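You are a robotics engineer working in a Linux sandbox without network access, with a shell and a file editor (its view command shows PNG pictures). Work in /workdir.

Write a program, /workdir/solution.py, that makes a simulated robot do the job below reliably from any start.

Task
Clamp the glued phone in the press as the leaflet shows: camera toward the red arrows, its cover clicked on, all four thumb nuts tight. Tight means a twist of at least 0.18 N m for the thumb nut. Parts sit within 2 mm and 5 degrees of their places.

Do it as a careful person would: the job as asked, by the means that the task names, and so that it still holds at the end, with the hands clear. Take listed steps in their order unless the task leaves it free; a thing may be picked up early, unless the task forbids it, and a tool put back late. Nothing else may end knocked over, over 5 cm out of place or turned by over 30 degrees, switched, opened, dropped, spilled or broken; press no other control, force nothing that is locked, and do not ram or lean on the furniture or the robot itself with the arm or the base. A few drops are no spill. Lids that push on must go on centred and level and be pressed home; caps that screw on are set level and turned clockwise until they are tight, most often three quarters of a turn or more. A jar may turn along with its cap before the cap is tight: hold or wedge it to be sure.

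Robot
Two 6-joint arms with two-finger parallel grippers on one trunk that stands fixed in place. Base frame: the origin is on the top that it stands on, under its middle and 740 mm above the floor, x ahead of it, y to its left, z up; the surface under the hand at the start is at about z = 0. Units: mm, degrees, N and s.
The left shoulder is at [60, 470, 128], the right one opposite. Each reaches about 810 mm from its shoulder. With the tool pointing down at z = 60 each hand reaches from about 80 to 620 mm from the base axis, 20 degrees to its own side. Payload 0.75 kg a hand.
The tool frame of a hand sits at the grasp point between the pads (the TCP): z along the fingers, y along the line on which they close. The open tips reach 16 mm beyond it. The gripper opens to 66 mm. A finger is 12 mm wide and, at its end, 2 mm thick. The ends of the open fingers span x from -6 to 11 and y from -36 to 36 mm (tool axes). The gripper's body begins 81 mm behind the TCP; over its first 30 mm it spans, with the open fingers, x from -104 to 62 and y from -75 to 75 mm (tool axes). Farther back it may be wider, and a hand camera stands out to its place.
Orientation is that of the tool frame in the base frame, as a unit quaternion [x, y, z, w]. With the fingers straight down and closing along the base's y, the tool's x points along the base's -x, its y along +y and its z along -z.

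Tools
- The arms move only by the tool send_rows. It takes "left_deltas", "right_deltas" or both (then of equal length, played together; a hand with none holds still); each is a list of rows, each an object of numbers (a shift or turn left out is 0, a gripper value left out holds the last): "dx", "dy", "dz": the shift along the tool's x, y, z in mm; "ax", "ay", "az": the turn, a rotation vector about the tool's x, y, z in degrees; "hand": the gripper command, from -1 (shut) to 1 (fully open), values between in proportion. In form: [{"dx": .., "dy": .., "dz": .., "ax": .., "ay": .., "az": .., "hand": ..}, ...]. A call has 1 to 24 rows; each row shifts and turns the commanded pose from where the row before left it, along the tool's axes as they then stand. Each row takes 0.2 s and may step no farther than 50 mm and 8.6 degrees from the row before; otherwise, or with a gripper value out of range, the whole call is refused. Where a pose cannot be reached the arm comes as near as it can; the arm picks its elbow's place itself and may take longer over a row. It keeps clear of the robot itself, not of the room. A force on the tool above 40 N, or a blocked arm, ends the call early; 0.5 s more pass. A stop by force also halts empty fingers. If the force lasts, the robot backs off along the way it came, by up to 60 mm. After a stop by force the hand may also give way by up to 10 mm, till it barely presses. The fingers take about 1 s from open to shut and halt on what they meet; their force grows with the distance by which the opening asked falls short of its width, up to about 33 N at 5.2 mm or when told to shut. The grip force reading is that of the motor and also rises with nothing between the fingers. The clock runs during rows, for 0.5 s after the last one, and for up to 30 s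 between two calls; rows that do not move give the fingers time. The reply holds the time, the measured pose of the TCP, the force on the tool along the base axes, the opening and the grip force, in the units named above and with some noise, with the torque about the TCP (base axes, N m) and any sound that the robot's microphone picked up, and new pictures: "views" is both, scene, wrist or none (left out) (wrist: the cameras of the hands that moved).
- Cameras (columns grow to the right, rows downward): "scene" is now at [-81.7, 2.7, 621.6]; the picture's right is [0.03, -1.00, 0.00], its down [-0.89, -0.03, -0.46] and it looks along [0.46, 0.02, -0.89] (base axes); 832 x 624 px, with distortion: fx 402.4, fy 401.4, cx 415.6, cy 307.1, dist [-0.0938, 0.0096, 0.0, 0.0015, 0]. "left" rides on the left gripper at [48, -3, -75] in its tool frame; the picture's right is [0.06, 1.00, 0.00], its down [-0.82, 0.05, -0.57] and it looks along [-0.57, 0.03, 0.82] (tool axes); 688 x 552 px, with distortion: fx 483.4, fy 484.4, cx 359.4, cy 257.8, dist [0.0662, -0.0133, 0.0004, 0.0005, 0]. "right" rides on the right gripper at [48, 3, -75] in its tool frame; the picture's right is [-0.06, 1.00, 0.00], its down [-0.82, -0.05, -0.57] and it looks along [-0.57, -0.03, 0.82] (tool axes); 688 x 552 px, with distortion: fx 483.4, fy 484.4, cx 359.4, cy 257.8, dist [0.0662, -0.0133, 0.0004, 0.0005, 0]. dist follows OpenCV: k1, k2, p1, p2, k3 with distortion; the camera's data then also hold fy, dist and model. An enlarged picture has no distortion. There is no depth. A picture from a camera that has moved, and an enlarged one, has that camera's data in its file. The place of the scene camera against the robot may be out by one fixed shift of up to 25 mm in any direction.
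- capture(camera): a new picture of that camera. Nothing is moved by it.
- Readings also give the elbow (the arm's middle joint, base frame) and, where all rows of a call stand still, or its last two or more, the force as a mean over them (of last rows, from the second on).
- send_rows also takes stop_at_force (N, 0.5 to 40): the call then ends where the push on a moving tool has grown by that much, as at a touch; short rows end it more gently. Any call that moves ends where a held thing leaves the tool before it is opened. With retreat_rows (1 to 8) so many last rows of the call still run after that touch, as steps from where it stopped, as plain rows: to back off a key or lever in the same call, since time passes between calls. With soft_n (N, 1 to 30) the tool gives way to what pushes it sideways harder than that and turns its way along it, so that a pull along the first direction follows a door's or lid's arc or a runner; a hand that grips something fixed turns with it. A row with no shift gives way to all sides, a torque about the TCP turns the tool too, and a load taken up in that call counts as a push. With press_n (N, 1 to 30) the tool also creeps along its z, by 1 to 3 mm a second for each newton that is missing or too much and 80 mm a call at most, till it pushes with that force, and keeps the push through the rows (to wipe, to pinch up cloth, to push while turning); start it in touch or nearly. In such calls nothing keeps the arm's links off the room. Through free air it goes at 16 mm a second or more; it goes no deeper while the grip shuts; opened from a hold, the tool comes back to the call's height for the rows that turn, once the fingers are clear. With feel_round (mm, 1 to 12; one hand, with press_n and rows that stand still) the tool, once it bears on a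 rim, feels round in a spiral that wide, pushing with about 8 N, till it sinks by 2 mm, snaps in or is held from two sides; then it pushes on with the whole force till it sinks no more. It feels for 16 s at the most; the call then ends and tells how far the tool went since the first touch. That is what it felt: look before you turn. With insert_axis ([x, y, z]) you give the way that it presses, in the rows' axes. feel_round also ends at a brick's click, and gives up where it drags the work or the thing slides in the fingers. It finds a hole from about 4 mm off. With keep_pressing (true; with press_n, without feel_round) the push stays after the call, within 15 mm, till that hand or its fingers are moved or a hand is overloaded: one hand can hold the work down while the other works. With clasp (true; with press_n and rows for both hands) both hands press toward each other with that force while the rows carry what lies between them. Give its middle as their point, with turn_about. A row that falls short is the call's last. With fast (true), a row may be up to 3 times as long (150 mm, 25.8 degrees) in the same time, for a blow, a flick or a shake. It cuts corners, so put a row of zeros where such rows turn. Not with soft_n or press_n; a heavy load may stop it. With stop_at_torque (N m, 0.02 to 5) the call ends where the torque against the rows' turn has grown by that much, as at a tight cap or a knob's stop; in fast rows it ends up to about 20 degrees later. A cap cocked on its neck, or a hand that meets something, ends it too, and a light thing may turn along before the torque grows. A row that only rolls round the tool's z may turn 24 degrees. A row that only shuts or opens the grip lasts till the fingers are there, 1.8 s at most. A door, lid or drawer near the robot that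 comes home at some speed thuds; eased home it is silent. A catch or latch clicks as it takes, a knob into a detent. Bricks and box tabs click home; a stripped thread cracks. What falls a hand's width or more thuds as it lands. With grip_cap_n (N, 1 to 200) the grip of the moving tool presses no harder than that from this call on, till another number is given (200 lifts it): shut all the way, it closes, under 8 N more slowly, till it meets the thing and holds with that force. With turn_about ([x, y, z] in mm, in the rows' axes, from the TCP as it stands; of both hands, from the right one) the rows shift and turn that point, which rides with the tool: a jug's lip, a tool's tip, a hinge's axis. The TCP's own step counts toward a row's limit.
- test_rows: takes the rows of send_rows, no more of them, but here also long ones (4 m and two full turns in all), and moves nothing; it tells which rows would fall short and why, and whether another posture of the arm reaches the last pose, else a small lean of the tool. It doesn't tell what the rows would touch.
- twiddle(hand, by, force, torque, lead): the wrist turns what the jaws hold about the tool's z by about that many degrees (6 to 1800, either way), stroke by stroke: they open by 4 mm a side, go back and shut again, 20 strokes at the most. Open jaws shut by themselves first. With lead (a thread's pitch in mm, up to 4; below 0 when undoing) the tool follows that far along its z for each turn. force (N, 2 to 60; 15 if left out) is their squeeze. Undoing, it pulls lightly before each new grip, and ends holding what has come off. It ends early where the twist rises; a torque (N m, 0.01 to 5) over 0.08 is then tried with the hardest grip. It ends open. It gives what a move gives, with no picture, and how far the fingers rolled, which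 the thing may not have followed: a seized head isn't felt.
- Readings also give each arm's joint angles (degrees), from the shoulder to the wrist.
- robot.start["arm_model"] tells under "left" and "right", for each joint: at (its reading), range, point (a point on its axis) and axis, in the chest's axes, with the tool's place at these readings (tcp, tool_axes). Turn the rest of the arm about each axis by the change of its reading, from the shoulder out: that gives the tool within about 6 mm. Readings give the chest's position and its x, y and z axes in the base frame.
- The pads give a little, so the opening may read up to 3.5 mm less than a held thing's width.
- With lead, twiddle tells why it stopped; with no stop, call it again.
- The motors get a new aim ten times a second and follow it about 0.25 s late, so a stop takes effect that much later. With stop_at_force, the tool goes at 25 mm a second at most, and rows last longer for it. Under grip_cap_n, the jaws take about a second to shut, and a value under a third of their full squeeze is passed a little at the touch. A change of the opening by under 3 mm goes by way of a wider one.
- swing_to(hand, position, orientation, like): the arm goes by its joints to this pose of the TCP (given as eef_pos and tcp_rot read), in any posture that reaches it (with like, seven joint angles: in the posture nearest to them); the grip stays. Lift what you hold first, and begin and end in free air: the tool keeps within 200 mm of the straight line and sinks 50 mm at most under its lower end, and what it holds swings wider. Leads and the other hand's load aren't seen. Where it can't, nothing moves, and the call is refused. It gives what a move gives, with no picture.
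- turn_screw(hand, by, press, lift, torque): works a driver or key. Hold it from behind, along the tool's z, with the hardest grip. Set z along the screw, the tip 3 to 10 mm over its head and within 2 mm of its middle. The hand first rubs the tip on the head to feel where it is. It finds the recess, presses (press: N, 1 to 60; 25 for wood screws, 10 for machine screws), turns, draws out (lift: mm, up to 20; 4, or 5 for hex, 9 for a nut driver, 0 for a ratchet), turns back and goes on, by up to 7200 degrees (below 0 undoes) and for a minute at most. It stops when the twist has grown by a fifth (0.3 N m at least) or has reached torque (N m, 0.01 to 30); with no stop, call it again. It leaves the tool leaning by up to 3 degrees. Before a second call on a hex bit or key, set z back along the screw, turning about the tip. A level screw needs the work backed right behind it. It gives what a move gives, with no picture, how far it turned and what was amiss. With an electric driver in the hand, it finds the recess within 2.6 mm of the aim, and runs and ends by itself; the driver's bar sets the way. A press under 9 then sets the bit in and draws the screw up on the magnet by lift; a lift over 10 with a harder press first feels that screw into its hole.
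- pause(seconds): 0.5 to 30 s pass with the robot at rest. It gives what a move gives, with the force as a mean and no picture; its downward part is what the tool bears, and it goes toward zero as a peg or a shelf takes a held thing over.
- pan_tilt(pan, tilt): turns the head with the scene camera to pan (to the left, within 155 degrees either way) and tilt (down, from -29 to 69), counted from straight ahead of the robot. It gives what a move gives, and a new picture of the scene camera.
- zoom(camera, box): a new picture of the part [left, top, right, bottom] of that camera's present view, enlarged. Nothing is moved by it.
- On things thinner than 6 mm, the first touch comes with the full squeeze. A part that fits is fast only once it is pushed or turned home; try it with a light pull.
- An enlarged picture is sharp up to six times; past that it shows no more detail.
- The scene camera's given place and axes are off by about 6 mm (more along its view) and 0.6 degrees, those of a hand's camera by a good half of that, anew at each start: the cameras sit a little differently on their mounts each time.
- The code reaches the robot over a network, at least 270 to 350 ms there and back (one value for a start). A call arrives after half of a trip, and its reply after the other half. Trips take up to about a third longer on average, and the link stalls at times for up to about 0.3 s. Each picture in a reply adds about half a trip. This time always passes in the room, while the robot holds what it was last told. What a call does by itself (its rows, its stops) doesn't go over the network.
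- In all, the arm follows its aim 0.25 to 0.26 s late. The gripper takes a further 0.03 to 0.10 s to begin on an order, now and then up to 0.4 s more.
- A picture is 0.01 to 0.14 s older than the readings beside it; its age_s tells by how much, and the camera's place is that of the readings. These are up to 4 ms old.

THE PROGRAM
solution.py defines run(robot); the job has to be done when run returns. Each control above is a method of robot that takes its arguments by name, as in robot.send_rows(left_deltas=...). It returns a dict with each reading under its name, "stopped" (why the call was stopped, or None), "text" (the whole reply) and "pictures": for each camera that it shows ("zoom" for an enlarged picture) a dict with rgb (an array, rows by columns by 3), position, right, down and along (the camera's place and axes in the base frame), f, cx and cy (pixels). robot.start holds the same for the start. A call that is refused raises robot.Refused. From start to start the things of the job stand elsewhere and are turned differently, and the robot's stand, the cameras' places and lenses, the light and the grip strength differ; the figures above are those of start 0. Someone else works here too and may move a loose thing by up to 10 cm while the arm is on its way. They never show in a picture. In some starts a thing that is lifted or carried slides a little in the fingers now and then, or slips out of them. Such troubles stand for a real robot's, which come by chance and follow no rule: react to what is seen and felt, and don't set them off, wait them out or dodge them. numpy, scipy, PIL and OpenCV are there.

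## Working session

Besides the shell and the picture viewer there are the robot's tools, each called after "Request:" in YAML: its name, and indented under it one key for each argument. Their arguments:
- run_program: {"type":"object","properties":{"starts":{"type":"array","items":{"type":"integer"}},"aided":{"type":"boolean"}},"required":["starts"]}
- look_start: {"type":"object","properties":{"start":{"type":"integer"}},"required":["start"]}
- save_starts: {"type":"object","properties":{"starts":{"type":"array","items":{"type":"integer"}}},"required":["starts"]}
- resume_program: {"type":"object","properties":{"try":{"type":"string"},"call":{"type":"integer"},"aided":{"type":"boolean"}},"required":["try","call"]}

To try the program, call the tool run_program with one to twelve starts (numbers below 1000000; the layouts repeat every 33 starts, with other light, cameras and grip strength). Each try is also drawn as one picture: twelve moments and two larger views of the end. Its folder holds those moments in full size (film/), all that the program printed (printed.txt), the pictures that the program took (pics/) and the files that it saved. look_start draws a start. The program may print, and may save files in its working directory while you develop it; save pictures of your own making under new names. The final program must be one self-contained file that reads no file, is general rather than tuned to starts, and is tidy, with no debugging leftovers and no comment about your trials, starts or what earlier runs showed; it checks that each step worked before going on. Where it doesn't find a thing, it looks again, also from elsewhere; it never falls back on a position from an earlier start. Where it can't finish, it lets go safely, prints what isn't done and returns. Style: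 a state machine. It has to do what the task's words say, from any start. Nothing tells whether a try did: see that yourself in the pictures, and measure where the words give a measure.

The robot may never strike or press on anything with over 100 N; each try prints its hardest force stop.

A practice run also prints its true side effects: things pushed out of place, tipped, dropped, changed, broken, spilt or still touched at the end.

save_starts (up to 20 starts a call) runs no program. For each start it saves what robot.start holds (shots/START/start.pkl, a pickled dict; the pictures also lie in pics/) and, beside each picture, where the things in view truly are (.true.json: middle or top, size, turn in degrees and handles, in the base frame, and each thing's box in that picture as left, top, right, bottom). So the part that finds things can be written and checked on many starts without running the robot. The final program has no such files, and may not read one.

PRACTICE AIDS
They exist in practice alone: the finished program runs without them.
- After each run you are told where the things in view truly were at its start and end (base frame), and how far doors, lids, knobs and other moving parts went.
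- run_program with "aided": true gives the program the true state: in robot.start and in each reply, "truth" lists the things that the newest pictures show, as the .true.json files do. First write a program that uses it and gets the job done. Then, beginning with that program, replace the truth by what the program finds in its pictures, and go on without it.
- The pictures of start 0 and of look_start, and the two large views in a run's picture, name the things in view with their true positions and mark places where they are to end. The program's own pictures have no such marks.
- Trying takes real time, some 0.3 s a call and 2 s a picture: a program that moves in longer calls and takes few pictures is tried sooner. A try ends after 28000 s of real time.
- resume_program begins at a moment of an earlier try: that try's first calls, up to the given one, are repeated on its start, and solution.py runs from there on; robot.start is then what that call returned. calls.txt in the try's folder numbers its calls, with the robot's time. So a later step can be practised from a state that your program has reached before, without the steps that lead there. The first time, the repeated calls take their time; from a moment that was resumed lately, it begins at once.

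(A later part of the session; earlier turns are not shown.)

View /workdir/tmp/a.jpg

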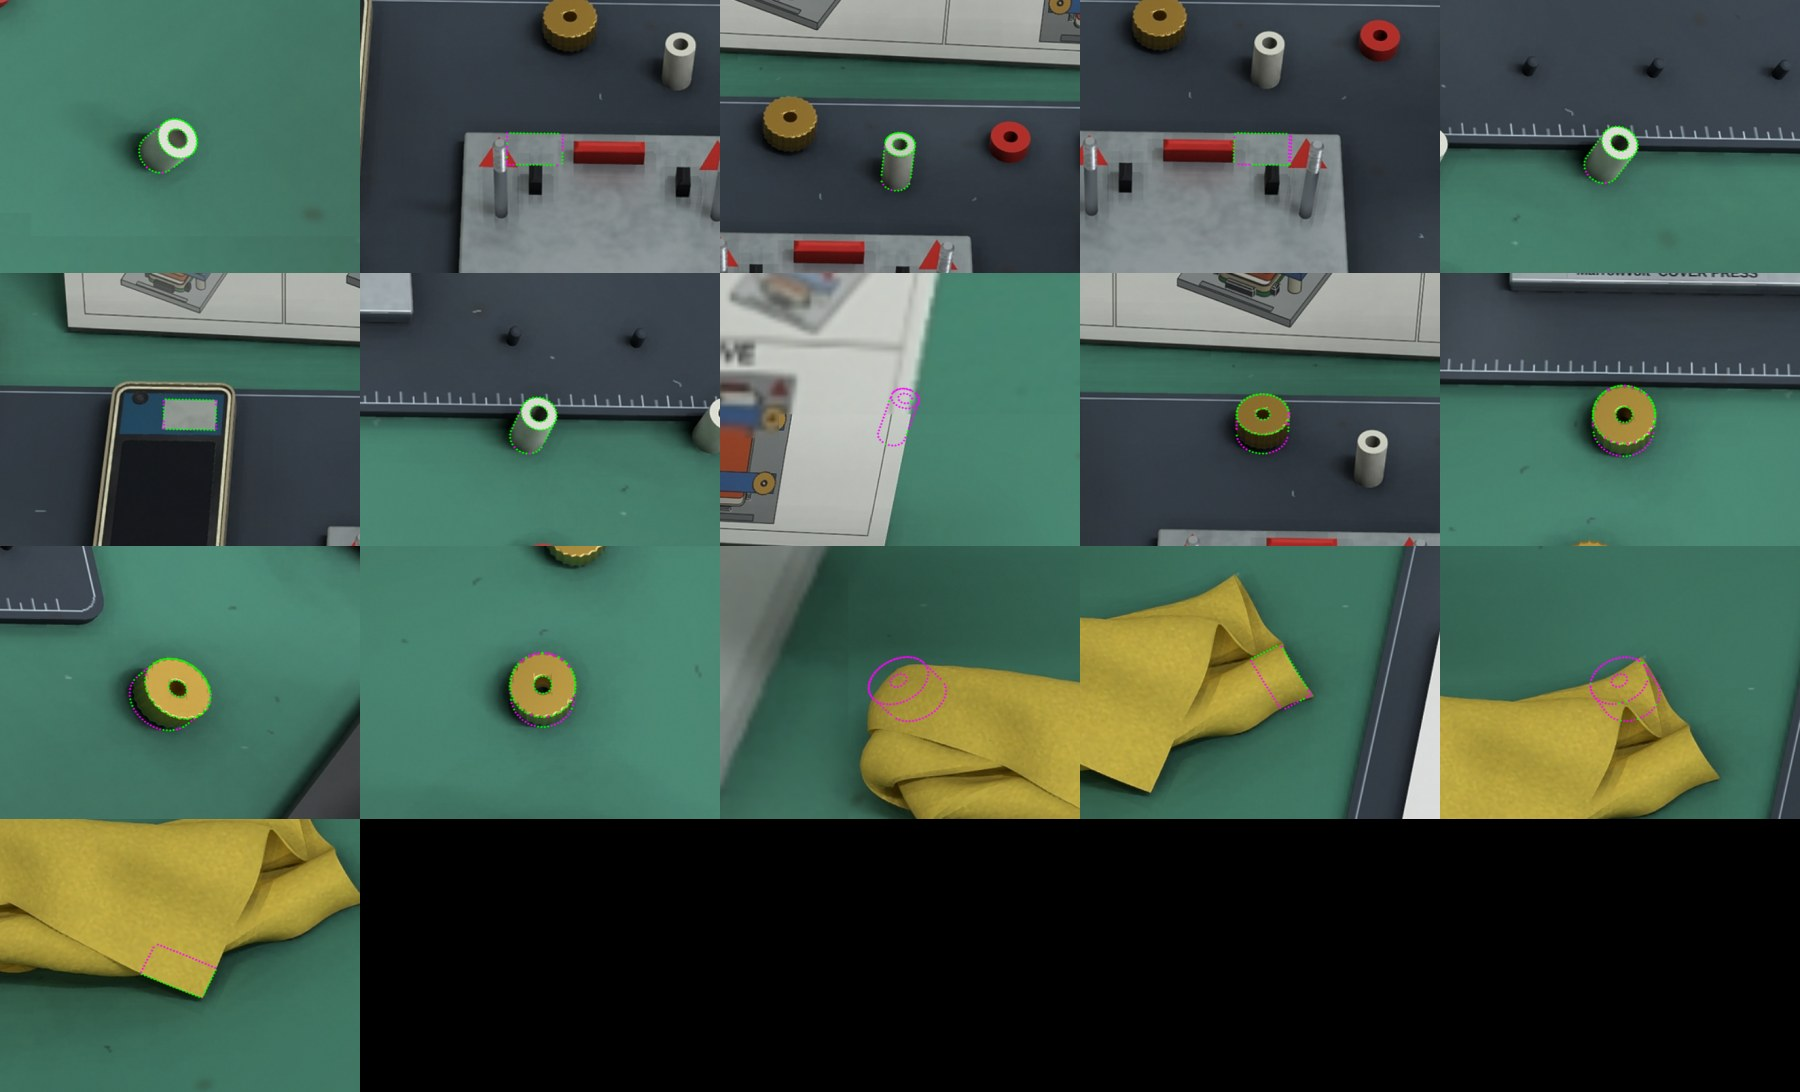

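```bash
cd /workdir && ls -la dev dev/src tmp runs && wc -l dev/src/*.py
```

```text
dev:
total 104
drwxr-xr-x 3 agent agent 4096 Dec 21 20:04 .
drwxr-xr-x 8 agent agent 4096 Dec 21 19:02 ..
-rw-r--r-- 1 agent agent  408 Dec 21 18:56 a1.py
-rw-r--r-- 1 agent agent 5283 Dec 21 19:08 ba.py
-rw-r--r-- 1 agent agent 1607 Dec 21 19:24 ba2.py
-rw-r--r-- 1 agent agent  563 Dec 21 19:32 build.py
-rw-r--r-- 1 agent agent 2372 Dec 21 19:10 cal.py
-rw-r--r-- 1 agent agent 6467 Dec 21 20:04 core.py
-rw-r--r-- 1 agent agent  931 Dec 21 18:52 e1.py
-rw-r--r-- 1 agent agent 1741 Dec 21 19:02 e2.py
-rw-r--r-- 1 agent agent  691 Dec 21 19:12 e3.py
-rw-r--r-- 1 agent agent  888 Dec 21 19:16 e4.py
-rw-r--r-- 1 agent agent 1382 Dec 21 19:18 e5.py
-rw-r--r-- 1 agent agent 2426 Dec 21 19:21 fing.py
-rw-r--r-- 1 agent agent 1276 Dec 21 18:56 kin.py
-rw-r--r-- 1 agent agent 2414 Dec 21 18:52 lib0.py
-rw-r--r-- 1 agent agent 4087 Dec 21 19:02 lib1.py
-rw-r--r-- 1 agent agent  951 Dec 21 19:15 plot.py
drwxr-xr-x 2 agent agent 4096 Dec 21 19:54 src
-rw-r--r-- 1 agent agent 2767 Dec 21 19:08 vis0.py
-rw-r--r-- 1 agent agent 3072 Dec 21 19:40 wrap.py
-rw-r--r-- 1 agent agent 1512 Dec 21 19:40 x1.py
-rw-r--r-- 1 agent agent 3260 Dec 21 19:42 x2.py
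-rw-r--r-- 1 agent agent  979 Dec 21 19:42 xs.py

dev/src:
total 72
drwxr-xr-x 2 agent agent  4096 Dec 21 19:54 .
drwxr-xr-x 3 agent agent  4096 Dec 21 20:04 ..
-rw-r--r-- 1 agent agent   267 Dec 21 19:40 00_head.py
-rw-r--r-- 1 agent agent  2765 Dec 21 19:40 10_geometry.py
-rw-r--r-- 1 agent agent 11884 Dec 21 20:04 20_vision.py
-rw-r--r-- 1 agent agent  5716 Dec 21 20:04 30_models.py
-rw-r--r-- 1 agent agent 11649 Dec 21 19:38 40_arm.py
-rw-r--r-- 1 agent agent  4384 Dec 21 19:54 50_calib.py
-rw-r--r-- 1 agent agent 13036 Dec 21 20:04 55_bench.py

runs:
total 64
drwxr-xr-x 16 agent agent 4096 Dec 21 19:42 .
drwxr-xr-x  8 agent agent 4096 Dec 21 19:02 ..
drwxr-xr-x  4 agent agent 4096 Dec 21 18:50 003_start0
drwxr-xr-x  4 agent agent 4096 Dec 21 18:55 004_start0
drwxr-xr-x  4 agent agent 4096 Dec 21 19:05 005_start1
drwxr-xr-x  4 agent agent 4096 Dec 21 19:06 005_start4
drwxr-xr-x  4 agent agent 4096 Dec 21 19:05 005_start6
drwxr-xr-x  4 agent agent 4096 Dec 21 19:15 006_start1
drwxr-xr-x  4 agent agent 4096 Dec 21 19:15 006_start2
drwxr-xr-x  4 agent agent 4096 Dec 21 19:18 007_start1
drwxr-xr-x  4 agent agent 4096 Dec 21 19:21 008_start1
drwxr-xr-x  5 agent agent 4096 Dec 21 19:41 009_start0
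drwxr-xr-x  5 agent agent 4096 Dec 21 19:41 009_start10
drwxr-xr-x  5 agent agent 4096 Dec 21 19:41 009_start5
drwxr-xr-x  5 agent agent 4096 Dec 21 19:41 009_start6
drwxr-xr-x  5 agent agent 4096 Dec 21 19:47 010_start10

tmp:
total 93872
drwxr-xr-x 2 agent agent     4096 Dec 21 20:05 .
drwxr-xr-x 8 agent agent     4096 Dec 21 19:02 ..
-rw-r--r-- 1 agent agent   171591 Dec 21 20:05 a.jpg
-rw-r--r-- 1 agent agent  1218229 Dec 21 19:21 a.png
-rw-r--r-- 1 agent agent   136776 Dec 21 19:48 b.jpg
-rw-r--r-- 1 agent agent   598761 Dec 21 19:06 b.png
-rw-r--r-- 1 agent agent 90074772 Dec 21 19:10 ba.pkl
-rw-r--r-- 1 agent agent   750603 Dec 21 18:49 m0.jpg
-rw-r--r-- 1 agent agent   677401 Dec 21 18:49 m12.jpg
-rw-r--r-- 1 agent agent   656734 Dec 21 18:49 m18.jpg
-rw-r--r-- 1 agent agent   706447 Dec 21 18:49 m24.jpg
-rw-r--r-- 1 agent agent   373066 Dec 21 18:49 m30.jpg
-rw-r--r-- 1 agent agent   637213 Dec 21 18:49 m6.jpg
-rw-r--r-- 1 agent agent    45844 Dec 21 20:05 prof
-rw-r--r-- 1 agent agent      850 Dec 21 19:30 t1.py
-rw-r--r-- 1 agent agent      584 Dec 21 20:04 t10.py
-rw-r--r-- 1 agent agent      919 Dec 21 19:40 t2.py
-rw-r--r-- 1 agent agent      452 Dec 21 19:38 t3.py
-rw-r--r-- 1 agent agent     1049 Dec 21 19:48 t4.py
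-rw-r--r-- 1 agent agent     1452 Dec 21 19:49 t5.py
-rw-r--r-- 1 agent agent     1927 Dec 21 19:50 t6.py
-rw-r--r-- 1 agent agent     1298 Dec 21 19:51 t7.py
-rw-r--r-- 1 agent agent     1236 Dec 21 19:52 t8.py
-rw-r--r-- 1 agent agent     1211 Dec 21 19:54 t9.py
    8 dev/src/00_head.py
   90 dev/src/10_geometry.py
  226 dev/src/20_vision.py
  120 dev/src/30_models.py
  246 dev/src/40_arm.py
   76 dev/src/50_calib.py
  244 dev/src/55_bench.py
 1010 total
```

```bash
cd /workdir && cat dev/src/00_head.py dev/src/10_geometry.py dev/src/20_vision.py
```

```text
"""Clamp the glued phone in the press, step by step as the leaflet shows.

Units are mm, degrees, N and s; poses are 4 x 4 matrices in the base frame.
"""
import cv2
import numpy as np
from scipy.spatial import ConvexHull
from scipy.spatial.transform import Rotation
# ---------------------------------------------------------------------------
# Geometry
# ---------------------------------------------------------------------------

DOWN = np.diag([-1.0, 1.0, -1.0, 1.0])


def shift(x=0.0, y=0.0, z=0.0):
    pose = np.eye(4)
    pose[:3, 3] = x, y, z
    return pose


def turn(x=0.0, y=0.0, z=0.0):
    """The pose that turns by this rotation vector."""
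    pose = np.eye(4)
    pose[:3, :3] = cv2.Rodrigues(np.radians([x, y, z], dtype=float))[0]
    return pose


def framed(axes, origin):
    """The pose with these (nearly orthonormal) axes and this origin."""
    u, _, vt = np.linalg.svd(np.array(axes, float).T)
    pose = shift(*origin)
    pose[:3, :3] = u @ vt
    return pose


def inverse(pose):
    back = np.eye(4)
    back[:3, :3] = pose[:3, :3].T
    back[:3, 3] = -pose[:3, :3].T @ pose[:3, 3]
    return back


def carry(pose, points):
    return np.asarray(points, float) @ pose[:3, :3].T + pose[:3, 3]


def rotation_vector(matrix):
    return Rotation.from_matrix(matrix[:3, :3]).as_rotvec(degrees=True)


def difference(goal, pose):
    """The shift and the turn, along the base axes, that lead from pose to goal."""
    return np.r_[goal[:3, 3] - pose[:3, 3], rotation_vector(goal[:3, :3] @ pose[:3, :3].T)]


def nudged(pose, step):
    """The pose after a shift and a turn about its own origin, along the base axes."""
    moved = turn(*step[3:]) @ pose
    moved[:3, 3] = pose[:3, 3] + step[:3]
    return moved


def turning(axis, lever):
    """The shift and the turn that one degree about the axis gives at the end of this lever."""
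    return np.r_[np.cross(axis, lever) * np.pi / 180, axis]


def heading(pose):
    return np.degrees(np.arctan2(pose[1, 0], pose[0, 0]))


def tilt(pose):
    """How far the pose's z axis is from the vertical, either way up."""
    return np.degrees(np.arccos(min(1.0, abs(pose[2, 2]))))


def wrapped(angle, period=360.0):
    return (angle + period / 2) % period - period / 2


def box(x0, x1, y0, y1, z0, z1):
    return np.array([[x, y, z] for x in (x0, x1) for y in (y0, y1) for z in {z0, z1}], float)


def circle(radius, z, x=0.0, y=0.0, count=32):
    angles = np.arange(count) * 2 * np.pi / count
    return np.c_[x + radius * np.cos(angles), y + radius * np.sin(angles), np.full(count, float(z))]


def oblong(length, width, radius, z):
    """A level rectangle with rounded corners."""
    arcs = []
    for quarter, (sx, sy) in enumerate(((1, 1), (-1, 1), (-1, -1), (1, -1))):
        angles = np.radians(90 * quarter + np.linspace(0, 90, 6))
        arcs.append(np.c_[sx * (length / 2 - radius) + radius * np.cos(angles),
                          sy * (width / 2 - radius) + radius * np.sin(angles), np.full(6, float(z))])
    return np.vstack(arcs)
# ---------------------------------------------------------------------------
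# Vision: fitting the outlines of known shapes to the edges in a picture
# ---------------------------------------------------------------------------

BRIGHT = np.array([1, 1, 1]) / 3
DARK = -BRIGHT
RED = np.array([1, -0.5, -0.5])


class View:
    """A picture with its lens and with the camera's pose."""

    def __init__(self, picture, pose):
        self.rgb = np.asarray(picture["rgb"], np.float32)
        self.height, self.width = self.rgb.shape[:2]
        self.pose, self.blurs = pose, {}
        self.focal = np.array([picture["f"], picture.get("fy", picture["f"])], float)
        self.centre = np.array([picture["cx"], picture["cy"]], float)
        self.lens = np.array(picture.get("dist", [0] * 5), float)

    @staticmethod
    def given_pose(picture):
        return framed([picture["right"], picture["down"], picture["along"]], picture["position"])

    def local(self, points):
        return (np.asarray(points, float) - self.pose[:3, 3]) @ self.pose[:3, :3]

    def pixels(self, points):
        local = self.local(points)
        depth = np.maximum(local[..., 2], 1)
        x, y = local[..., 0] / depth, local[..., 1] / depth
        k1, k2, p1, p2, k3 = self.lens
        r2 = np.minimum(x * x + y * y, 2.5)
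        gain = 1 + r2 * (k1 + r2 * (k2 + r2 * k3))
        bent = np.stack([x * gain + 2 * p1 * x * y + p2 * (r2 + 2 * x * x),
                         y * gain + p1 * (r2 + 2 * y * y) + 2 * p2 * x * y], -1)
        return bent * self.focal + self.centre

    def pixels_per_mm(self, point):
        return self.focal[0] / max(self.local(point)[2], 1)

    def inside(self, pixels, border=0):
        return ((pixels >= border) & (pixels <= np.array([self.width, self.height]) - 1 - border)).all(-1)

    def sample(self, pixels, image=None):
        pixels = np.asarray(pixels, np.float32)
        return cv2.remap(self.rgb if image is None else image, pixels[..., 0], pixels[..., 1],
                         cv2.INTER_LINEAR, borderMode=cv2.BORDER_REPLICATE)

    def blurred(self, sigma):
        if sigma not in self.blurs:
            self.blurs[sigma] = cv2.GaussianBlur(self.rgb, (0, 0), sigma)
        return self.blurs[sigma]

    def box_round(self, points):
        """The box in the picture, 4 to 3 and at most a sixfold enlargement, that holds these points."""
        pixels = self.pixels(points)
        low, high = pixels.min(0), pixels.max(0)
        full = np.array([self.width, self.height], float)
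        half = full * np.clip(((high - low) / full).max(), 1 / 6, 0.9) / 2
        middle = np.clip((low + high) / 2, half, full - half)
        return [int(round(v)) for v in (*(middle - half), *(middle + half))]


class Body:
    """A convex solid, or a flat patch that is seen from the side `facing`.

    Its outline is looked for if `edged`; `tint` weighs the colours so that the inside
    is the brighter side (None: any contrast); the outline lower than `above` is left out,
    and the true one may be off by `roughness`.
    """

    def __init__(self, points, tint=None, facing=None, edged=True, above=-np.inf, roughness=0.2):
        self.points = np.asarray(points, float)
        self.tint, self.facing, self.edged, self.above, self.roughness = tint, facing, edged, above, roughness
        self.planes = None if facing is not None else np.unique(ConvexHull(self.points).equations.round(5), axis=0)
        self.middle = (self.points.min(0) + self.points.max(0)) / 2
        self.radius = np.linalg.norm(self.points - self.middle, axis=1).max()

    def hides(self, eye, rays, lengths, margin):
        """Which of these rays from the eye pass through the body, grown by the margin, before their ends."""
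        result = np.zeros(len(rays), bool)
        if self.planes is None:
            return result
        toward = self.middle - eye
        near = toward @ toward - (rays @ toward) ** 2 < (self.radius + 2 * margin) ** 2
        if near.any():
            slope = rays[near] @ self.planes[:, :3].T + 1e-9
            crossing = (margin - self.planes[:, :3] @ eye - self.planes[:, 3]) / slope
            enters = np.where(slope < 0, crossing, 0).max(1)
            leaves = np.where(slope > 0, crossing, np.inf).min(1)
            result[near] = (enters < leaves) & (enters < lengths[near] - 4 * margin - 0.5)
        return result

    def outline(self, view, pose, spacing):
        """Points along the silhouette, and a step onward from each, in the body's own frame."""
        local = view.local(carry(pose, self.points))
        flat = local[:, :2] / np.maximum(local[:, 2:], 1) * view.focal
        first = cv2.convexHull(flat.astype(np.float32), returnPoints=False)[:, 0]
        second = np.roll(first, -1)
        lengths = np.linalg.norm(flat[second] - flat[first], axis=1)
        ends = np.cumsum(lengths)
        count = int(np.clip(ends[-1] / spacing, 10, 160))
        along = (np.arange(count) + 0.5) * ends[-1] / count
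        side = np.searchsorted(ends, along)
        left = ends[side] - along
        edges = (self.points[second] - self.points[first])[side]
        points = self.points[second][side] - edges * (left / lengths[side])[:, None]
        corner = (lengths[side] > 12) & (np.minimum(left, lengths[side] - left) < 2)
        keep = ~corner & (points[:, 2] >= self.above)
        return points[keep], edges[keep] * 0.01


class Outline:
    """The visible silhouette points of a shape (a list of bodies) at some pose."""

    def __init__(self, view, shape, pose, blockers=(), spacing=5):
        eye = carry(inverse(pose), view.pose[:3, 3])
        margin = 2.5 / view.pixels_per_mm(pose[:3, 3])
        parts = [(np.zeros((0, 3)), np.zeros((0, 3)), np.zeros((0, 4)))]
        for body in shape:
            if not body.edged or (body.facing is not None and (eye - body.points[0]) @ body.facing <= 0):
                continue
            points, steps = body.outline(view, pose, spacing)
            places, others = carry(pose, points), [other for other in shape if other is not body]
            seen = view.inside(view.pixels(places), 4) & ~hidden(view, places, [(others, pose)], margin)
            tint = np.zeros(3) if body.tint is None else body.tint
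            parts.append((points[seen], steps[seen], np.tile([*tint, body.roughness], (seen.sum(), 1))))
        points, steps, traits = (np.vstack(column) for column in zip(*parts))
        seen = ~hidden(view, carry(pose, points), blockers, margin + 0.7)
        self.points, self.tints, self.roughness = points[seen], traits[seen, :3], traits[seen, 3]
        self.pixels = view.pixels(carry(pose, self.points))
        along = view.pixels(carry(pose, self.points + steps[seen])) - self.pixels
        along /= np.linalg.norm(along, axis=1, keepdims=True) + 1e-12
        self.along, self.normals = along, np.c_[along[:, 1], -along[:, 0]]

    def contrast(self, step):
        """Edge strength from the colour step (inside less outside) at each point."""
        tinted = np.einsum("n...c,nc->n...", step, self.tints)
        plain = np.sqrt((step * step).mean(-1))
        return np.where(self.tints.any(1).reshape((-1,) + (1,) * (plain.ndim - 1)), tinted, plain)

    def best_shift(self, view, radius):
        """The shift in the picture, within the radius, that lays the outline on the most contrast."""
        stride = max(1.5, radius / 14)
        grid = np.arange(-radius, radius + 0.01, stride)
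        shifts = np.stack(np.meshgrid(grid, grid), -1).reshape(-1, 2)
        image = view.blurred(round(0.8 * stride, 1))
        places, across = self.pixels[:, None] + shifts, self.normals[:, None] * stride
        step = view.sample(places - across, image) - view.sample(places + across, image)
        score = np.clip(self.contrast(step), -25, 25).sum(0)
        return shifts[np.argmax(score * (1 - 0.15 * (shifts ** 2).sum(1) / radius ** 2))]

    def nearest_edges(self, view, reach):
        """How far out along its normal each point's edge lies, and how strong that is."""
        offsets = np.arange(-reach - 2, reach + 2.01, 0.5)
        places = self.pixels[:, None] + self.normals[:, None] * offsets[:, None]
        profile = sum(view.sample(places + self.along[:, None] * side) for side in (-1.3, 0, 1.3)) / 3
        strength = self.contrast(profile[:, :-4] - profile[:, 4:])
        profile = 255 * (profile / 255) ** 1.5
        slope = cv2.GaussianBlur(self.contrast(profile[:, :-4] - profile[:, 4:]), (5, 1), 1.0)
        offsets = offsets[3:-3]
        peaks = (slope[:, 1:-1] >= slope[:, :-2]) & (slope[:, 1:-1] > slope[:, 2:])
        strength = np.where(peaks, strength[:, 1:-1], 0)
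        best = np.argmax(np.sqrt(np.maximum(strength, 0)) * np.exp(-0.4 * (offsets / reach) ** 2), 1)
        rows = np.arange(len(best))
        before, peak, after = slope[rows, best], slope[rows, best + 1], slope[rows, best + 2]
        fraction = np.clip((before - after) / np.minimum(before - 2 * peak + after, -1e-6), -1, 1)
        return offsets[best] + 0.25 * fraction, strength[rows, best]


def hidden(view, points, blockers, margin):
    """Which points are hidden by the blockers, a list of (shape, pose)."""
    result = np.zeros(len(points), bool)
    for shape, pose in blockers:
        back = inverse(pose)
        eye = carry(back, view.pose[:3, 3])
        rays = carry(back, points) - eye
        lengths = np.linalg.norm(rays, axis=1)
        rays /= lengths[:, None]
        for body in shape:
            result |= body.hides(eye, rays, lengths, margin)
    return result


def fit(view, shape, guess, spread, blockers=(), search=0.0, slack=1.5):
    """The shape's pose that fits the picture, and the share of its outline that lies on edges.

    `spread` says how far the guess may be out (three shifts, three turns, base axes), `search`
    how many mm to look around for the shape, `slack` how many mm its outline may then still be off.
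    """
    spread = np.asarray(spread, float) + 1e-3
    scale = view.pixels_per_mm(guess[:3, 3])
    pose = guess

    def rates(points):
        places = carry(pose, points)
        base = view.pixels(places)
        by_shift = np.stack([view.pixels(places + 0.1 * axis) - base for axis in np.eye(3)], -1) / 0.1
        by_turn = np.cross((places - pose[:3, 3])[:, None], by_shift) * np.pi / 180
        return np.concatenate([by_shift, by_turn], -1)

    if search:
        outline = Outline(view, shape, pose, blockers, 8)
        if len(outline.points) < 8:
            return guess, 0.0
        rate = rates(outline.points).mean(0) * spread
        move = rate.T @ np.linalg.solve(rate @ rate.T, outline.best_shift(view, search * scale))
        pose = nudged(pose, move * spread)
    reach = max(slack * scale, 3.0)
    for reach in [*np.geomspace(reach, 3, 2 + int(np.log(reach / 3) / 0.5)), 3]:
        outline = Outline(view, shape, pose, blockers)
        if len(outline.points) < 8:
            return guess, 0.0
        play = np.maximum(1.2, outline.roughness * scale)
        offsets, strength = outline.nearest_edges(view, max(reach, 1.5 * play.max()))
        edges = outline.pixels + outline.normals * offsets[:, None]
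        trust = np.clip((strength - 5) / 10, 0, 1) / ((play / 3) ** 2 * max(1, len(edges) / 40))
        rate = np.einsum("nk,nkj->nj", outline.normals, rates(outline.points))
        for softness in (0.6, 0.3, 0.2, 0.2):
            misses = ((edges - view.pixels(carry(pose, outline.points))) * outline.normals).sum(1)
            weights = trust / (1 + (misses / np.maximum(softness * reach, 0.6 * play)) ** 2)
            matrix = rate.T @ (rate * weights[:, None]) + np.diag(spread ** -2)
            pull = rate.T @ (weights * misses) + difference(guess, pose) / spread ** 2
            pose = nudged(pose, np.linalg.solve(matrix, pull))
    return pose, float(np.mean((np.abs(misses) < play) & (strength > 8)))
```

```bash
cd /workdir && cat dev/src/30_models.py dev/src/40_arm.py
```

```text
# ---------------------------------------------------------------------------
# The things of the job, and the hand
# ---------------------------------------------------------------------------

UP = np.array([0.0, 0.0, 1.0])
MAT_TOP = 6.0
PLATE_TOP = 16.0
STUDS = [(-35.0, 48.0), (35.0, 48.0), (35.0, -48.0), (-35.0, -48.0)]
STUD_HEIGHT = 51.0
GUIDE_HEIGHT = 11.0


def press_shape():
    """The press, from the middle of its plate's top; its red arrows point along x."""
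    def block(x0, x1, y0, y1):
        top = GUIDE_HEIGHT
        return np.vstack([box(x0, x1, y0, y1, 0, top - 2), box(x0 + 2, x1 - 2, y0 + 2, y1 - 2, top, top)])

    shape = [Body(box(-79, 79, -65.1, 65.1, -10, 0), BRIGHT, above=-0.01)]
    for side in (1, -1):
        shape.append(Body([[77, 50 * side, 0], [60, 59 * side, 0], [60, 41 * side, 0]], RED, UP))
        shape.append(Body(block(62.5, 68.5, -16, 16) * [side, 1, 1], RED if side > 0 else DARK))
        shape += [Body(block(45, 55, 30, 36) * [end, side, 1], DARK) for end in (1, -1)]
    for x, y in STUDS:
        shape.append(Body(np.vstack([circle(3, 0, x, y, 16), circle(3, STUD_HEIGHT - 1.5, x, y, 16),
                                     circle(1.9, STUD_HEIGHT, x, y, 16)])))
    return shape


PRESS = press_shape()

# The mat, from the middle of its top, and the pegs that stand on it.
MAT = [Body(oblong(292, 599.2, 12, 0), np.array([0.5, -1.5, 1.0]), UP)]
PEGS = [circle(2.5, height, x, -108 - 52 * place) for x, height in ((-109, 9), (-57, 5)) for place in range(4)]
LEAFLET_LEAN = 27.0


class Kind:
    """A kind of part. Its frame lies in its middle, with x along its length or z along its hole.

    `colour` gives its hue, how far that may be out, and its least and greatest saturation.
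    `marks` are outlines on its top; `token` is a spot whose brightness tells its two ends apart.
    It may lie on a `riser` of that height.
    """

    def __init__(self, name, size, colour, corner=None, marks=(), token=None, roughness=0.2, riser=0):
        self.name, self.colour, self.token, self.riser = name, colour, token, riser
        self.round = corner is None
        self.length, self.width, self.height = size
        self.top = self.height / 2
        face = circle(self.width / 2, self.top) if self.round else oblong(self.length, self.width, corner, self.top)
        self.corners = np.vstack([face, face * [1, 1, -1]])
        self.shape = [Body(self.corners, roughness=roughness), Body(face, facing=UP, roughness=roughness)]
        self.shape += [Body(points + [0, 0, self.top], tint, UP) for points, tint in marks]


PALE = (0, 180, 0, 0.27)
GREEN_PAD = Kind("green pad", (124, 59, 6), (139, 9, 0.55, 1), 7.2, riser=8)
PHONE = Kind("phone", (124, 59, 8), (0, 180, 0, 0.45), 7.8, token=((43, -8.5, 3), 1), riser=8,
             marks=[(oblong(116.9, 51.9, 4.5, -1.1), DARK), (box(34, 52, -21, 4, -1, -1), BRIGHT)])
COVER = Kind("cover", (120, 55, 1), PALE, 6.2, [(circle(4.6, 0, 53, 16), DARK)], token=((53, 16, 0.5), -1), riser=8)
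ORANGE_PAD = Kind("orange pad", (98, 54, 10), (21, 8, 0.65, 1), 5.1)
BAR = Kind("bar", (119.8, 22, 9.8), (214, 14, 0.38, 1), 0.5, [(circle(3.7, 0, x), None) for x in (48, -48)])
SLEEVE = Kind("sleeve", (14, 14, 24.8), PALE, marks=[(circle(3.5, 0), None)])
RING = Kind("ring", (18.9, 18.9, 7.9), (1, 12, 0.4, 1), marks=[(circle(3.5, 0), None)])
NUT = Kind("nut", (25, 25, 13.6), (45, 17, 0.3, 0.92), marks=[(circle(3.4, 0), None)], roughness=0.7)


class Seat:
    """Where a part belongs, in the press's frame, and how far above that it is still free of the press."""

    def __init__(self, kind, x, y, floor, clear, yaw=0):
        self.kind, self.pose = kind, shift(x, y, floor + kind.top) @ turn(z=yaw)
        self.entry = clear - floor


def leaflet_steps():
    """The seats in the leaflet's order, step by step."""
    return [[Seat(GREEN_PAD, 0, 0, 0, GUIDE_HEIGHT)],
            [Seat(PHONE, 0, 0, 6, GUIDE_HEIGHT)],
            [Seat(COVER, 0, 0, 13, 14)],
            [Seat(ORANGE_PAD, 0, 0, 14, 14)],
            [Seat(SLEEVE, x, y, 0, STUD_HEIGHT) for x, y in STUDS],
            [Seat(BAR, x, 0, 25, STUD_HEIGHT, 90) for x in (35, -35)],
            [Seat(RING, x, y, 35, STUD_HEIGHT) for x, y in STUDS],
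            [Seat(NUT, x, y, 43, STUD_HEIGHT) for x, y in STUDS]]


# Sections through a finger in the tool's frame: z, x from and to, y from and to (counted from its pad).
FINGER = [(16, -1.75, 8.24, -0.14, 1.45), (-10, -10.9, 13.5, 1.0, 12.8), (-60, -30, 26, 2.0, 34)]
TIP = np.array([3.0, 0.0, 16.0])


def fingers_shape(opening):
    shape = []
    for side in (1, -1):
        rings = [box(x0, x1, y0 + opening / 2, y1 + opening / 2, z, z) * [1, side, 1] for z, x0, x1, y0, y1 in FINGER]
        shape += [Body(np.vstack(pair), DARK) for pair in zip(rings, rings[1:])]
    return shape


def finger_points(opening):
    """Points on the skin of both fingers."""
    sections = np.array(FINGER)[::-1]
    points = []
    for z in (16, 12, 7, 0, -10, -22, -35, -48):
        x0, x1, y0, y1 = (np.interp(z, sections[:, 0], column) for column in sections[:, 1:].T)
        points += [(x, side * (y + opening / 2), z) for x in np.linspace(x0, x1, 4) for y in (y0, y1) for side in (1, -1)]
    return np.array(points)


def hand_points():
    """Points on the skin of the gripper's rail, of its two camera housings and of the wrist."""
    blocks = [(-36, 32, -75, 75, -115, -81), (-104, -36, -24, 24, -125, -81), (32, 62, -15, 15, -100, -68),
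              (-36, 36, -36, 36, -235, -115)]
    return np.array([(x, y, z) for x0, x1, y0, y1, z0, z1 in blocks for x in np.linspace(x0, x1, 5)
                     for y in np.linspace(y0, y1, 5) for z in np.linspace(z0, z1, 3)])


HAND = hand_points()
# ---------------------------------------------------------------------------
# The arms
# ---------------------------------------------------------------------------

JOINTS = [0, 1, 3, 4, 5, 6]
FULL_OPENING = 66.0
LOWEST_ANGLES = np.array([-165, -60, 30, -80, 20, -168])
HIGHEST_ANGLES = np.array([165, 66, 170, 80, 121, 168])
ELBOW_LIMIT = 485.0


class Setback(Exception):
    """A step did not go as planned."""


class Chain:
    """The kinematics of one arm."""

    def __init__(self, model, chest):
        self.home = np.array(model["at"], float)[JOINTS]
        self.points = np.array(model["point"], float)[JOINTS] + chest
        axes = np.array(model["axis"], float)[JOINTS]
        self.axes = axes / np.linalg.norm(axes, axis=1, keepdims=True)
        self.tool = framed(model["tool_axes"], np.array(model["tcp"]) + chest)

    def links(self, angles):
        """The tool's pose, and a point and the direction of each joint's axis."""
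        pose, points, axes = np.eye(4), [], []
        for point, axis, angle in zip(self.points, self.axes, angles - self.home):
            points.append(carry(pose, point))
            axes.append(pose[:3, :3] @ axis)
            joint = turn(*(axis * angle))
            joint[:3, 3] = point - joint[:3, :3] @ point
            pose = pose @ joint
        return pose @ self.tool, np.array(points), np.array(axes)

    def forward(self, angles):
        return self.links(angles)[0]

    def rates(self, angles, point=(0, 0, 0)):
        """The tool's pose, and how a point of the tool shifts and turns with each joint."""
        pose, points, axes = self.links(angles)
        return pose, np.vstack([np.cross(axes, carry(pose, point) - points).T * np.pi / 180, axes.T])

    def solve(self, goal, angles):
        for _ in range(30):
            pose, rates = self.rates(angles)
            step = np.linalg.solve(rates, difference(goal, pose))
            size = np.abs(step).max()
            angles = angles + step * min(1, 20 / max(size, 1e-9))
            if size < 0.01:
                return angles
        return None


class Arm:
    """One arm with its hand and camera.

    The joints' readings are out by fixed `offsets`, and each joint stops short of its command
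    by a lag that depends on the way it came. Poses given to an arm are true ones.
    """

    def __init__(self, rig, side):
        start = rig.robot.start
        self.rig, self.side = rig, side
        self.sign = 1 if side == "left" else -1
        self.chain = Chain(start["arm_model"][side], np.array(start["chest position"], float).round())
        self.shoulder = self.chain.points[1]
        self.offsets, self.footing = np.zeros(6), np.eye(4)
        self.lag_up = np.array([-0.16, 0.0, -0.3, -0.15, -0.28, -0.25])
        self.lag_down = np.array([0.19, 1.9, 0.7, 0.25, 0.1, 0.2])
        self.read(start)
        self.command = self.reading
        self.mount = inverse(self.reading) @ View.given_pose(start["pictures"][side])
        self.given_mount = self.mount

    def read(self, reply):
        reading = shift(*reply[self.side + "_eef_pos"])
        reading[:3, :3] = Rotation.from_quat(reply[self.side + "_tcp_rot"]).as_matrix()
        self.fuse(np.array(reply[self.side + "_joint angles"], float)[JOINTS], reading, 28)
        self.opening = reply[self.side + "_gripper_width"]

    def fuse(self, angles, reading, trust):
        """Sharpen rough joint readings with the reading of the tool's pose."""
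        pose, rates = self.chain.rates(angles)
        weights = np.array([10, 10, 10, 20, 20, 20.0])
        matrix = np.vstack([rates * weights[:, None], np.eye(6) * trust])
        misses = np.r_[difference(reading, pose) * weights, np.zeros(6)]
        self.angles, self.reading = angles + np.linalg.lstsq(matrix, misses, rcond=None)[0], reading

    def tool_at(self, angles):
        return self.footing @ self.chain.forward(angles + self.offsets)

    @property
    def tool(self):
        return self.tool_at(self.angles)

    @property
    def fingers(self):
        return fingers_shape(self.opening), self.tool

    def angles_for(self, goal, near=None):
        """The readings at which the tool is truly at the goal; None if there are none."""
        if near is None:
            wrist = carry(goal, [0, 0, -200]) - self.shoulder
            if np.linalg.norm(wrist) > 603:
                return None
            bearing = np.degrees(np.arctan2(wrist[1], wrist[0]))
            half = np.degrees(np.arccos(np.linalg.norm(wrist) / 606))
            rise = np.degrees(np.arctan2(wrist[2], np.hypot(*wrist[:2])))
            near = np.array([-self.sign * bearing, 79 - rise - half, 11 + 2 * half, 0, 90 + rise - half, 0])
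            near[5] = -self.sign * heading(inverse(self.chain.forward(near)) @ goal)
        angles = self.chain.solve(inverse(self.footing) @ goal, near + self.offsets)
        return None if angles is None else wrapped(angles - self.offsets)

    def workable(self, angles):
        """Whether this posture keeps clear of the joints' ends, of a stretched arm and of the side wall."""
        if angles is None or not ((angles > LOWEST_ANGLES) & (angles < HIGHEST_ANGLES)).all():
            return False
        return self.sign * self.chain.links(angles)[1][2, 1] < ELBOW_LIMIT

    def way(self, goals, pace):
        """Joint readings along straight lines through the goals."""
        steps = [self.angles]
        for goal in goals:
            first, last = steps[-1], self.angles_for(goal)
            if last is None:
                raise Setback("a pose is out of reach")
            origin = self.tool_at(first)[:3, 3]
            line = goal[:3, 3] - origin
            spin = np.linalg.norm(difference(goal, self.tool_at(first))[3:])
            count = int(max(np.linalg.norm(line) / pace, spin / 6.2, np.abs(last - first).max() / 8)) + 1
            for share in np.interp(np.arange(1, count + 2) / (count + 1), [0, 0.1, 0.75, 1], [0, 0.07, 0.88, 1]):
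                between = first + (last - first) * share
                pose = self.tool_at(between)
                pose[:3, 3] = origin + line * share
                angles = self.angles_for(pose, between)
                steps.append(between if angles is None or np.abs(angles - between).max() > 45 else angles)
        return steps[1:]

    def rows_to(self, command):
        step = inverse(self.command) @ command
        spin = rotation_vector(step)
        count = int(max(np.linalg.norm(step[:3, 3]) / 48, np.linalg.norm(spin) / 8.4)) + 1
        self.command = command
        return [dict(zip(("dx", "dy", "dz", "ax", "ay", "az"),
                         map(float, (*(step[:3, 3] @ turn(*(spin * i / count))[:3, :3] / count), *(spin / count)))))
                for i in range(count)]

    def send(self, rows, **options):
        for first in range(0, len(rows), 24):
            reply = self.rig.call("send_rows", **{self.side + "_deltas": rows[first:first + 24]}, **options)
            trouble = reply["stopped"] or ("out of reach" in reply["text"] and "a row was out of reach")
            if trouble:
                self.command = self.reading
                raise Setback(f"the {self.side} arm stopped: {trouble}")
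        return reply

    def drive(self, steps, opening=None, learn=0.5, **options):
        """Take the joints through these readings, with commands that make up for their lags."""
        rows, expected = [], self.angles
        for angles in steps:
            sense = np.sign(angles - expected) * (np.abs(angles - expected) > 0.05)
            expected = np.where(sense, angles, expected)
            lag = (self.lag_up + self.lag_down + sense * (self.lag_up - self.lag_down)) / 2
            rows += self.rows_to(self.chain.forward(expected - lag))
        if opening is not None:
            rows[0]["hand"] = self.hand_value(opening)
        self.send(rows + [{"dx": 0.0}], **options)
        miss = learn * np.clip(self.angles - expected, -1, 1)
        self.lag_up = self.lag_up + miss * (sense > 0)
        self.lag_down = self.lag_down + miss * (sense < 0)
        middle = (self.lag_up + self.lag_down) / 2
        self.lag_up, self.lag_down = np.minimum(self.lag_up, middle - 0.05), np.maximum(self.lag_down, middle + 0.05)

    def go(self, *goals, pace=40, learn=0.3, **options):
        self.drive(self.way(goals, pace), learn=learn, **options)

    def settle(self, goal, point=(0, 0, 0), within=0.4, spin=2.0, tries=4):
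        """Bring a point of the tool, and the tool's heading, to the goal's by small steps of four joints."""
        for _ in range(tries):
            miss = np.r_[carry(goal, point) - carry(self.tool, point), difference(goal, self.tool)[5]]
            if np.hypot(*miss[:2]) < within and abs(miss[2]) < 2.5 * within and abs(miss[3]) < spin:
                return
            rates = self.chain.rates(self.angles + self.offsets, point)[1]
            step = np.zeros(6)
            step[[1, 3, 4, 5]] = np.linalg.solve(rates[[0, 1, 2, 5]][:, [1, 3, 4, 5]], miss)
            if np.abs(step).max() > 1.5:
                self.go(goal)
            else:
                self.drive([self.angles + step])

    def swing(self, goal):
        """Go to the goal by an absolute command, from which the rows count anew."""
        angles = self.angles_for(goal)
        command = self.chain.forward(angles - (self.lag_up + self.lag_down) / 2)
        reply = self.rig.call("swing_to", hand=self.side, position=command[:3, 3].tolist(),
                              orientation=Rotation.from_matrix(command[:3, :3]).as_quat().tolist(),
                              like=np.insert(angles, 2, 0).tolist())
        self.command = self.reading if reply["stopped"] else command

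    @staticmethod
    def hand_value(opening):
        return float(np.clip(2 * opening / FULL_OPENING - 1, -1, 1))

    def set_opening(self, opening, **options):
        self.send([{"hand": self.hand_value(opening)}], **options)

    def look(self, points=None):
        """A picture of the hand's camera; enlarged on these points, if there are any."""
        if points is None:
            picture = self.rig.robot.capture(camera=self.side)["pictures"][self.side]
        else:
            frame = View(self.rig.robot.start["pictures"][self.side], self.tool @ self.mount).box_round(points)
            picture = self.rig.robot.zoom(camera=self.side, box=frame)["pictures"]["zoom"]
        self.fuse(self.angles, View.given_pose(picture) @ inverse(self.given_mount), 8)
        return View(picture, self.tool @ self.mount)


class Rig:
    """The robot: two arms and the scene camera."""

    def __init__(self, robot):
        self.robot = robot
        self.arms = [Arm(self, side) for side in ("left", "right")]
        self.scene = None

    def call(self, name, **arguments):
        try:
            reply = getattr(self.robot, name)(**arguments)
        except self.robot.Refused as refusal:
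            raise Setback(f"{name} was refused: {refusal}") from refusal
        for arm in self.arms:
            arm.read(reply)
        return reply

    def aim_head(self, pan, tilt_down):
        picture = self.call("pan_tilt", pan=pan, tilt=tilt_down)["pictures"]["scene"]
        self.scene = View(picture, View.given_pose(picture))

    def look(self, points=None):
        """A picture of the scene camera; enlarged on these points, if there are any."""
        if points is None:
            return View(self.robot.capture(camera="scene")["pictures"]["scene"], self.scene.pose)
        frame = self.scene.box_round(points)
        return View(self.robot.zoom(camera="scene", box=frame)["pictures"]["zoom"], self.scene.pose)
```

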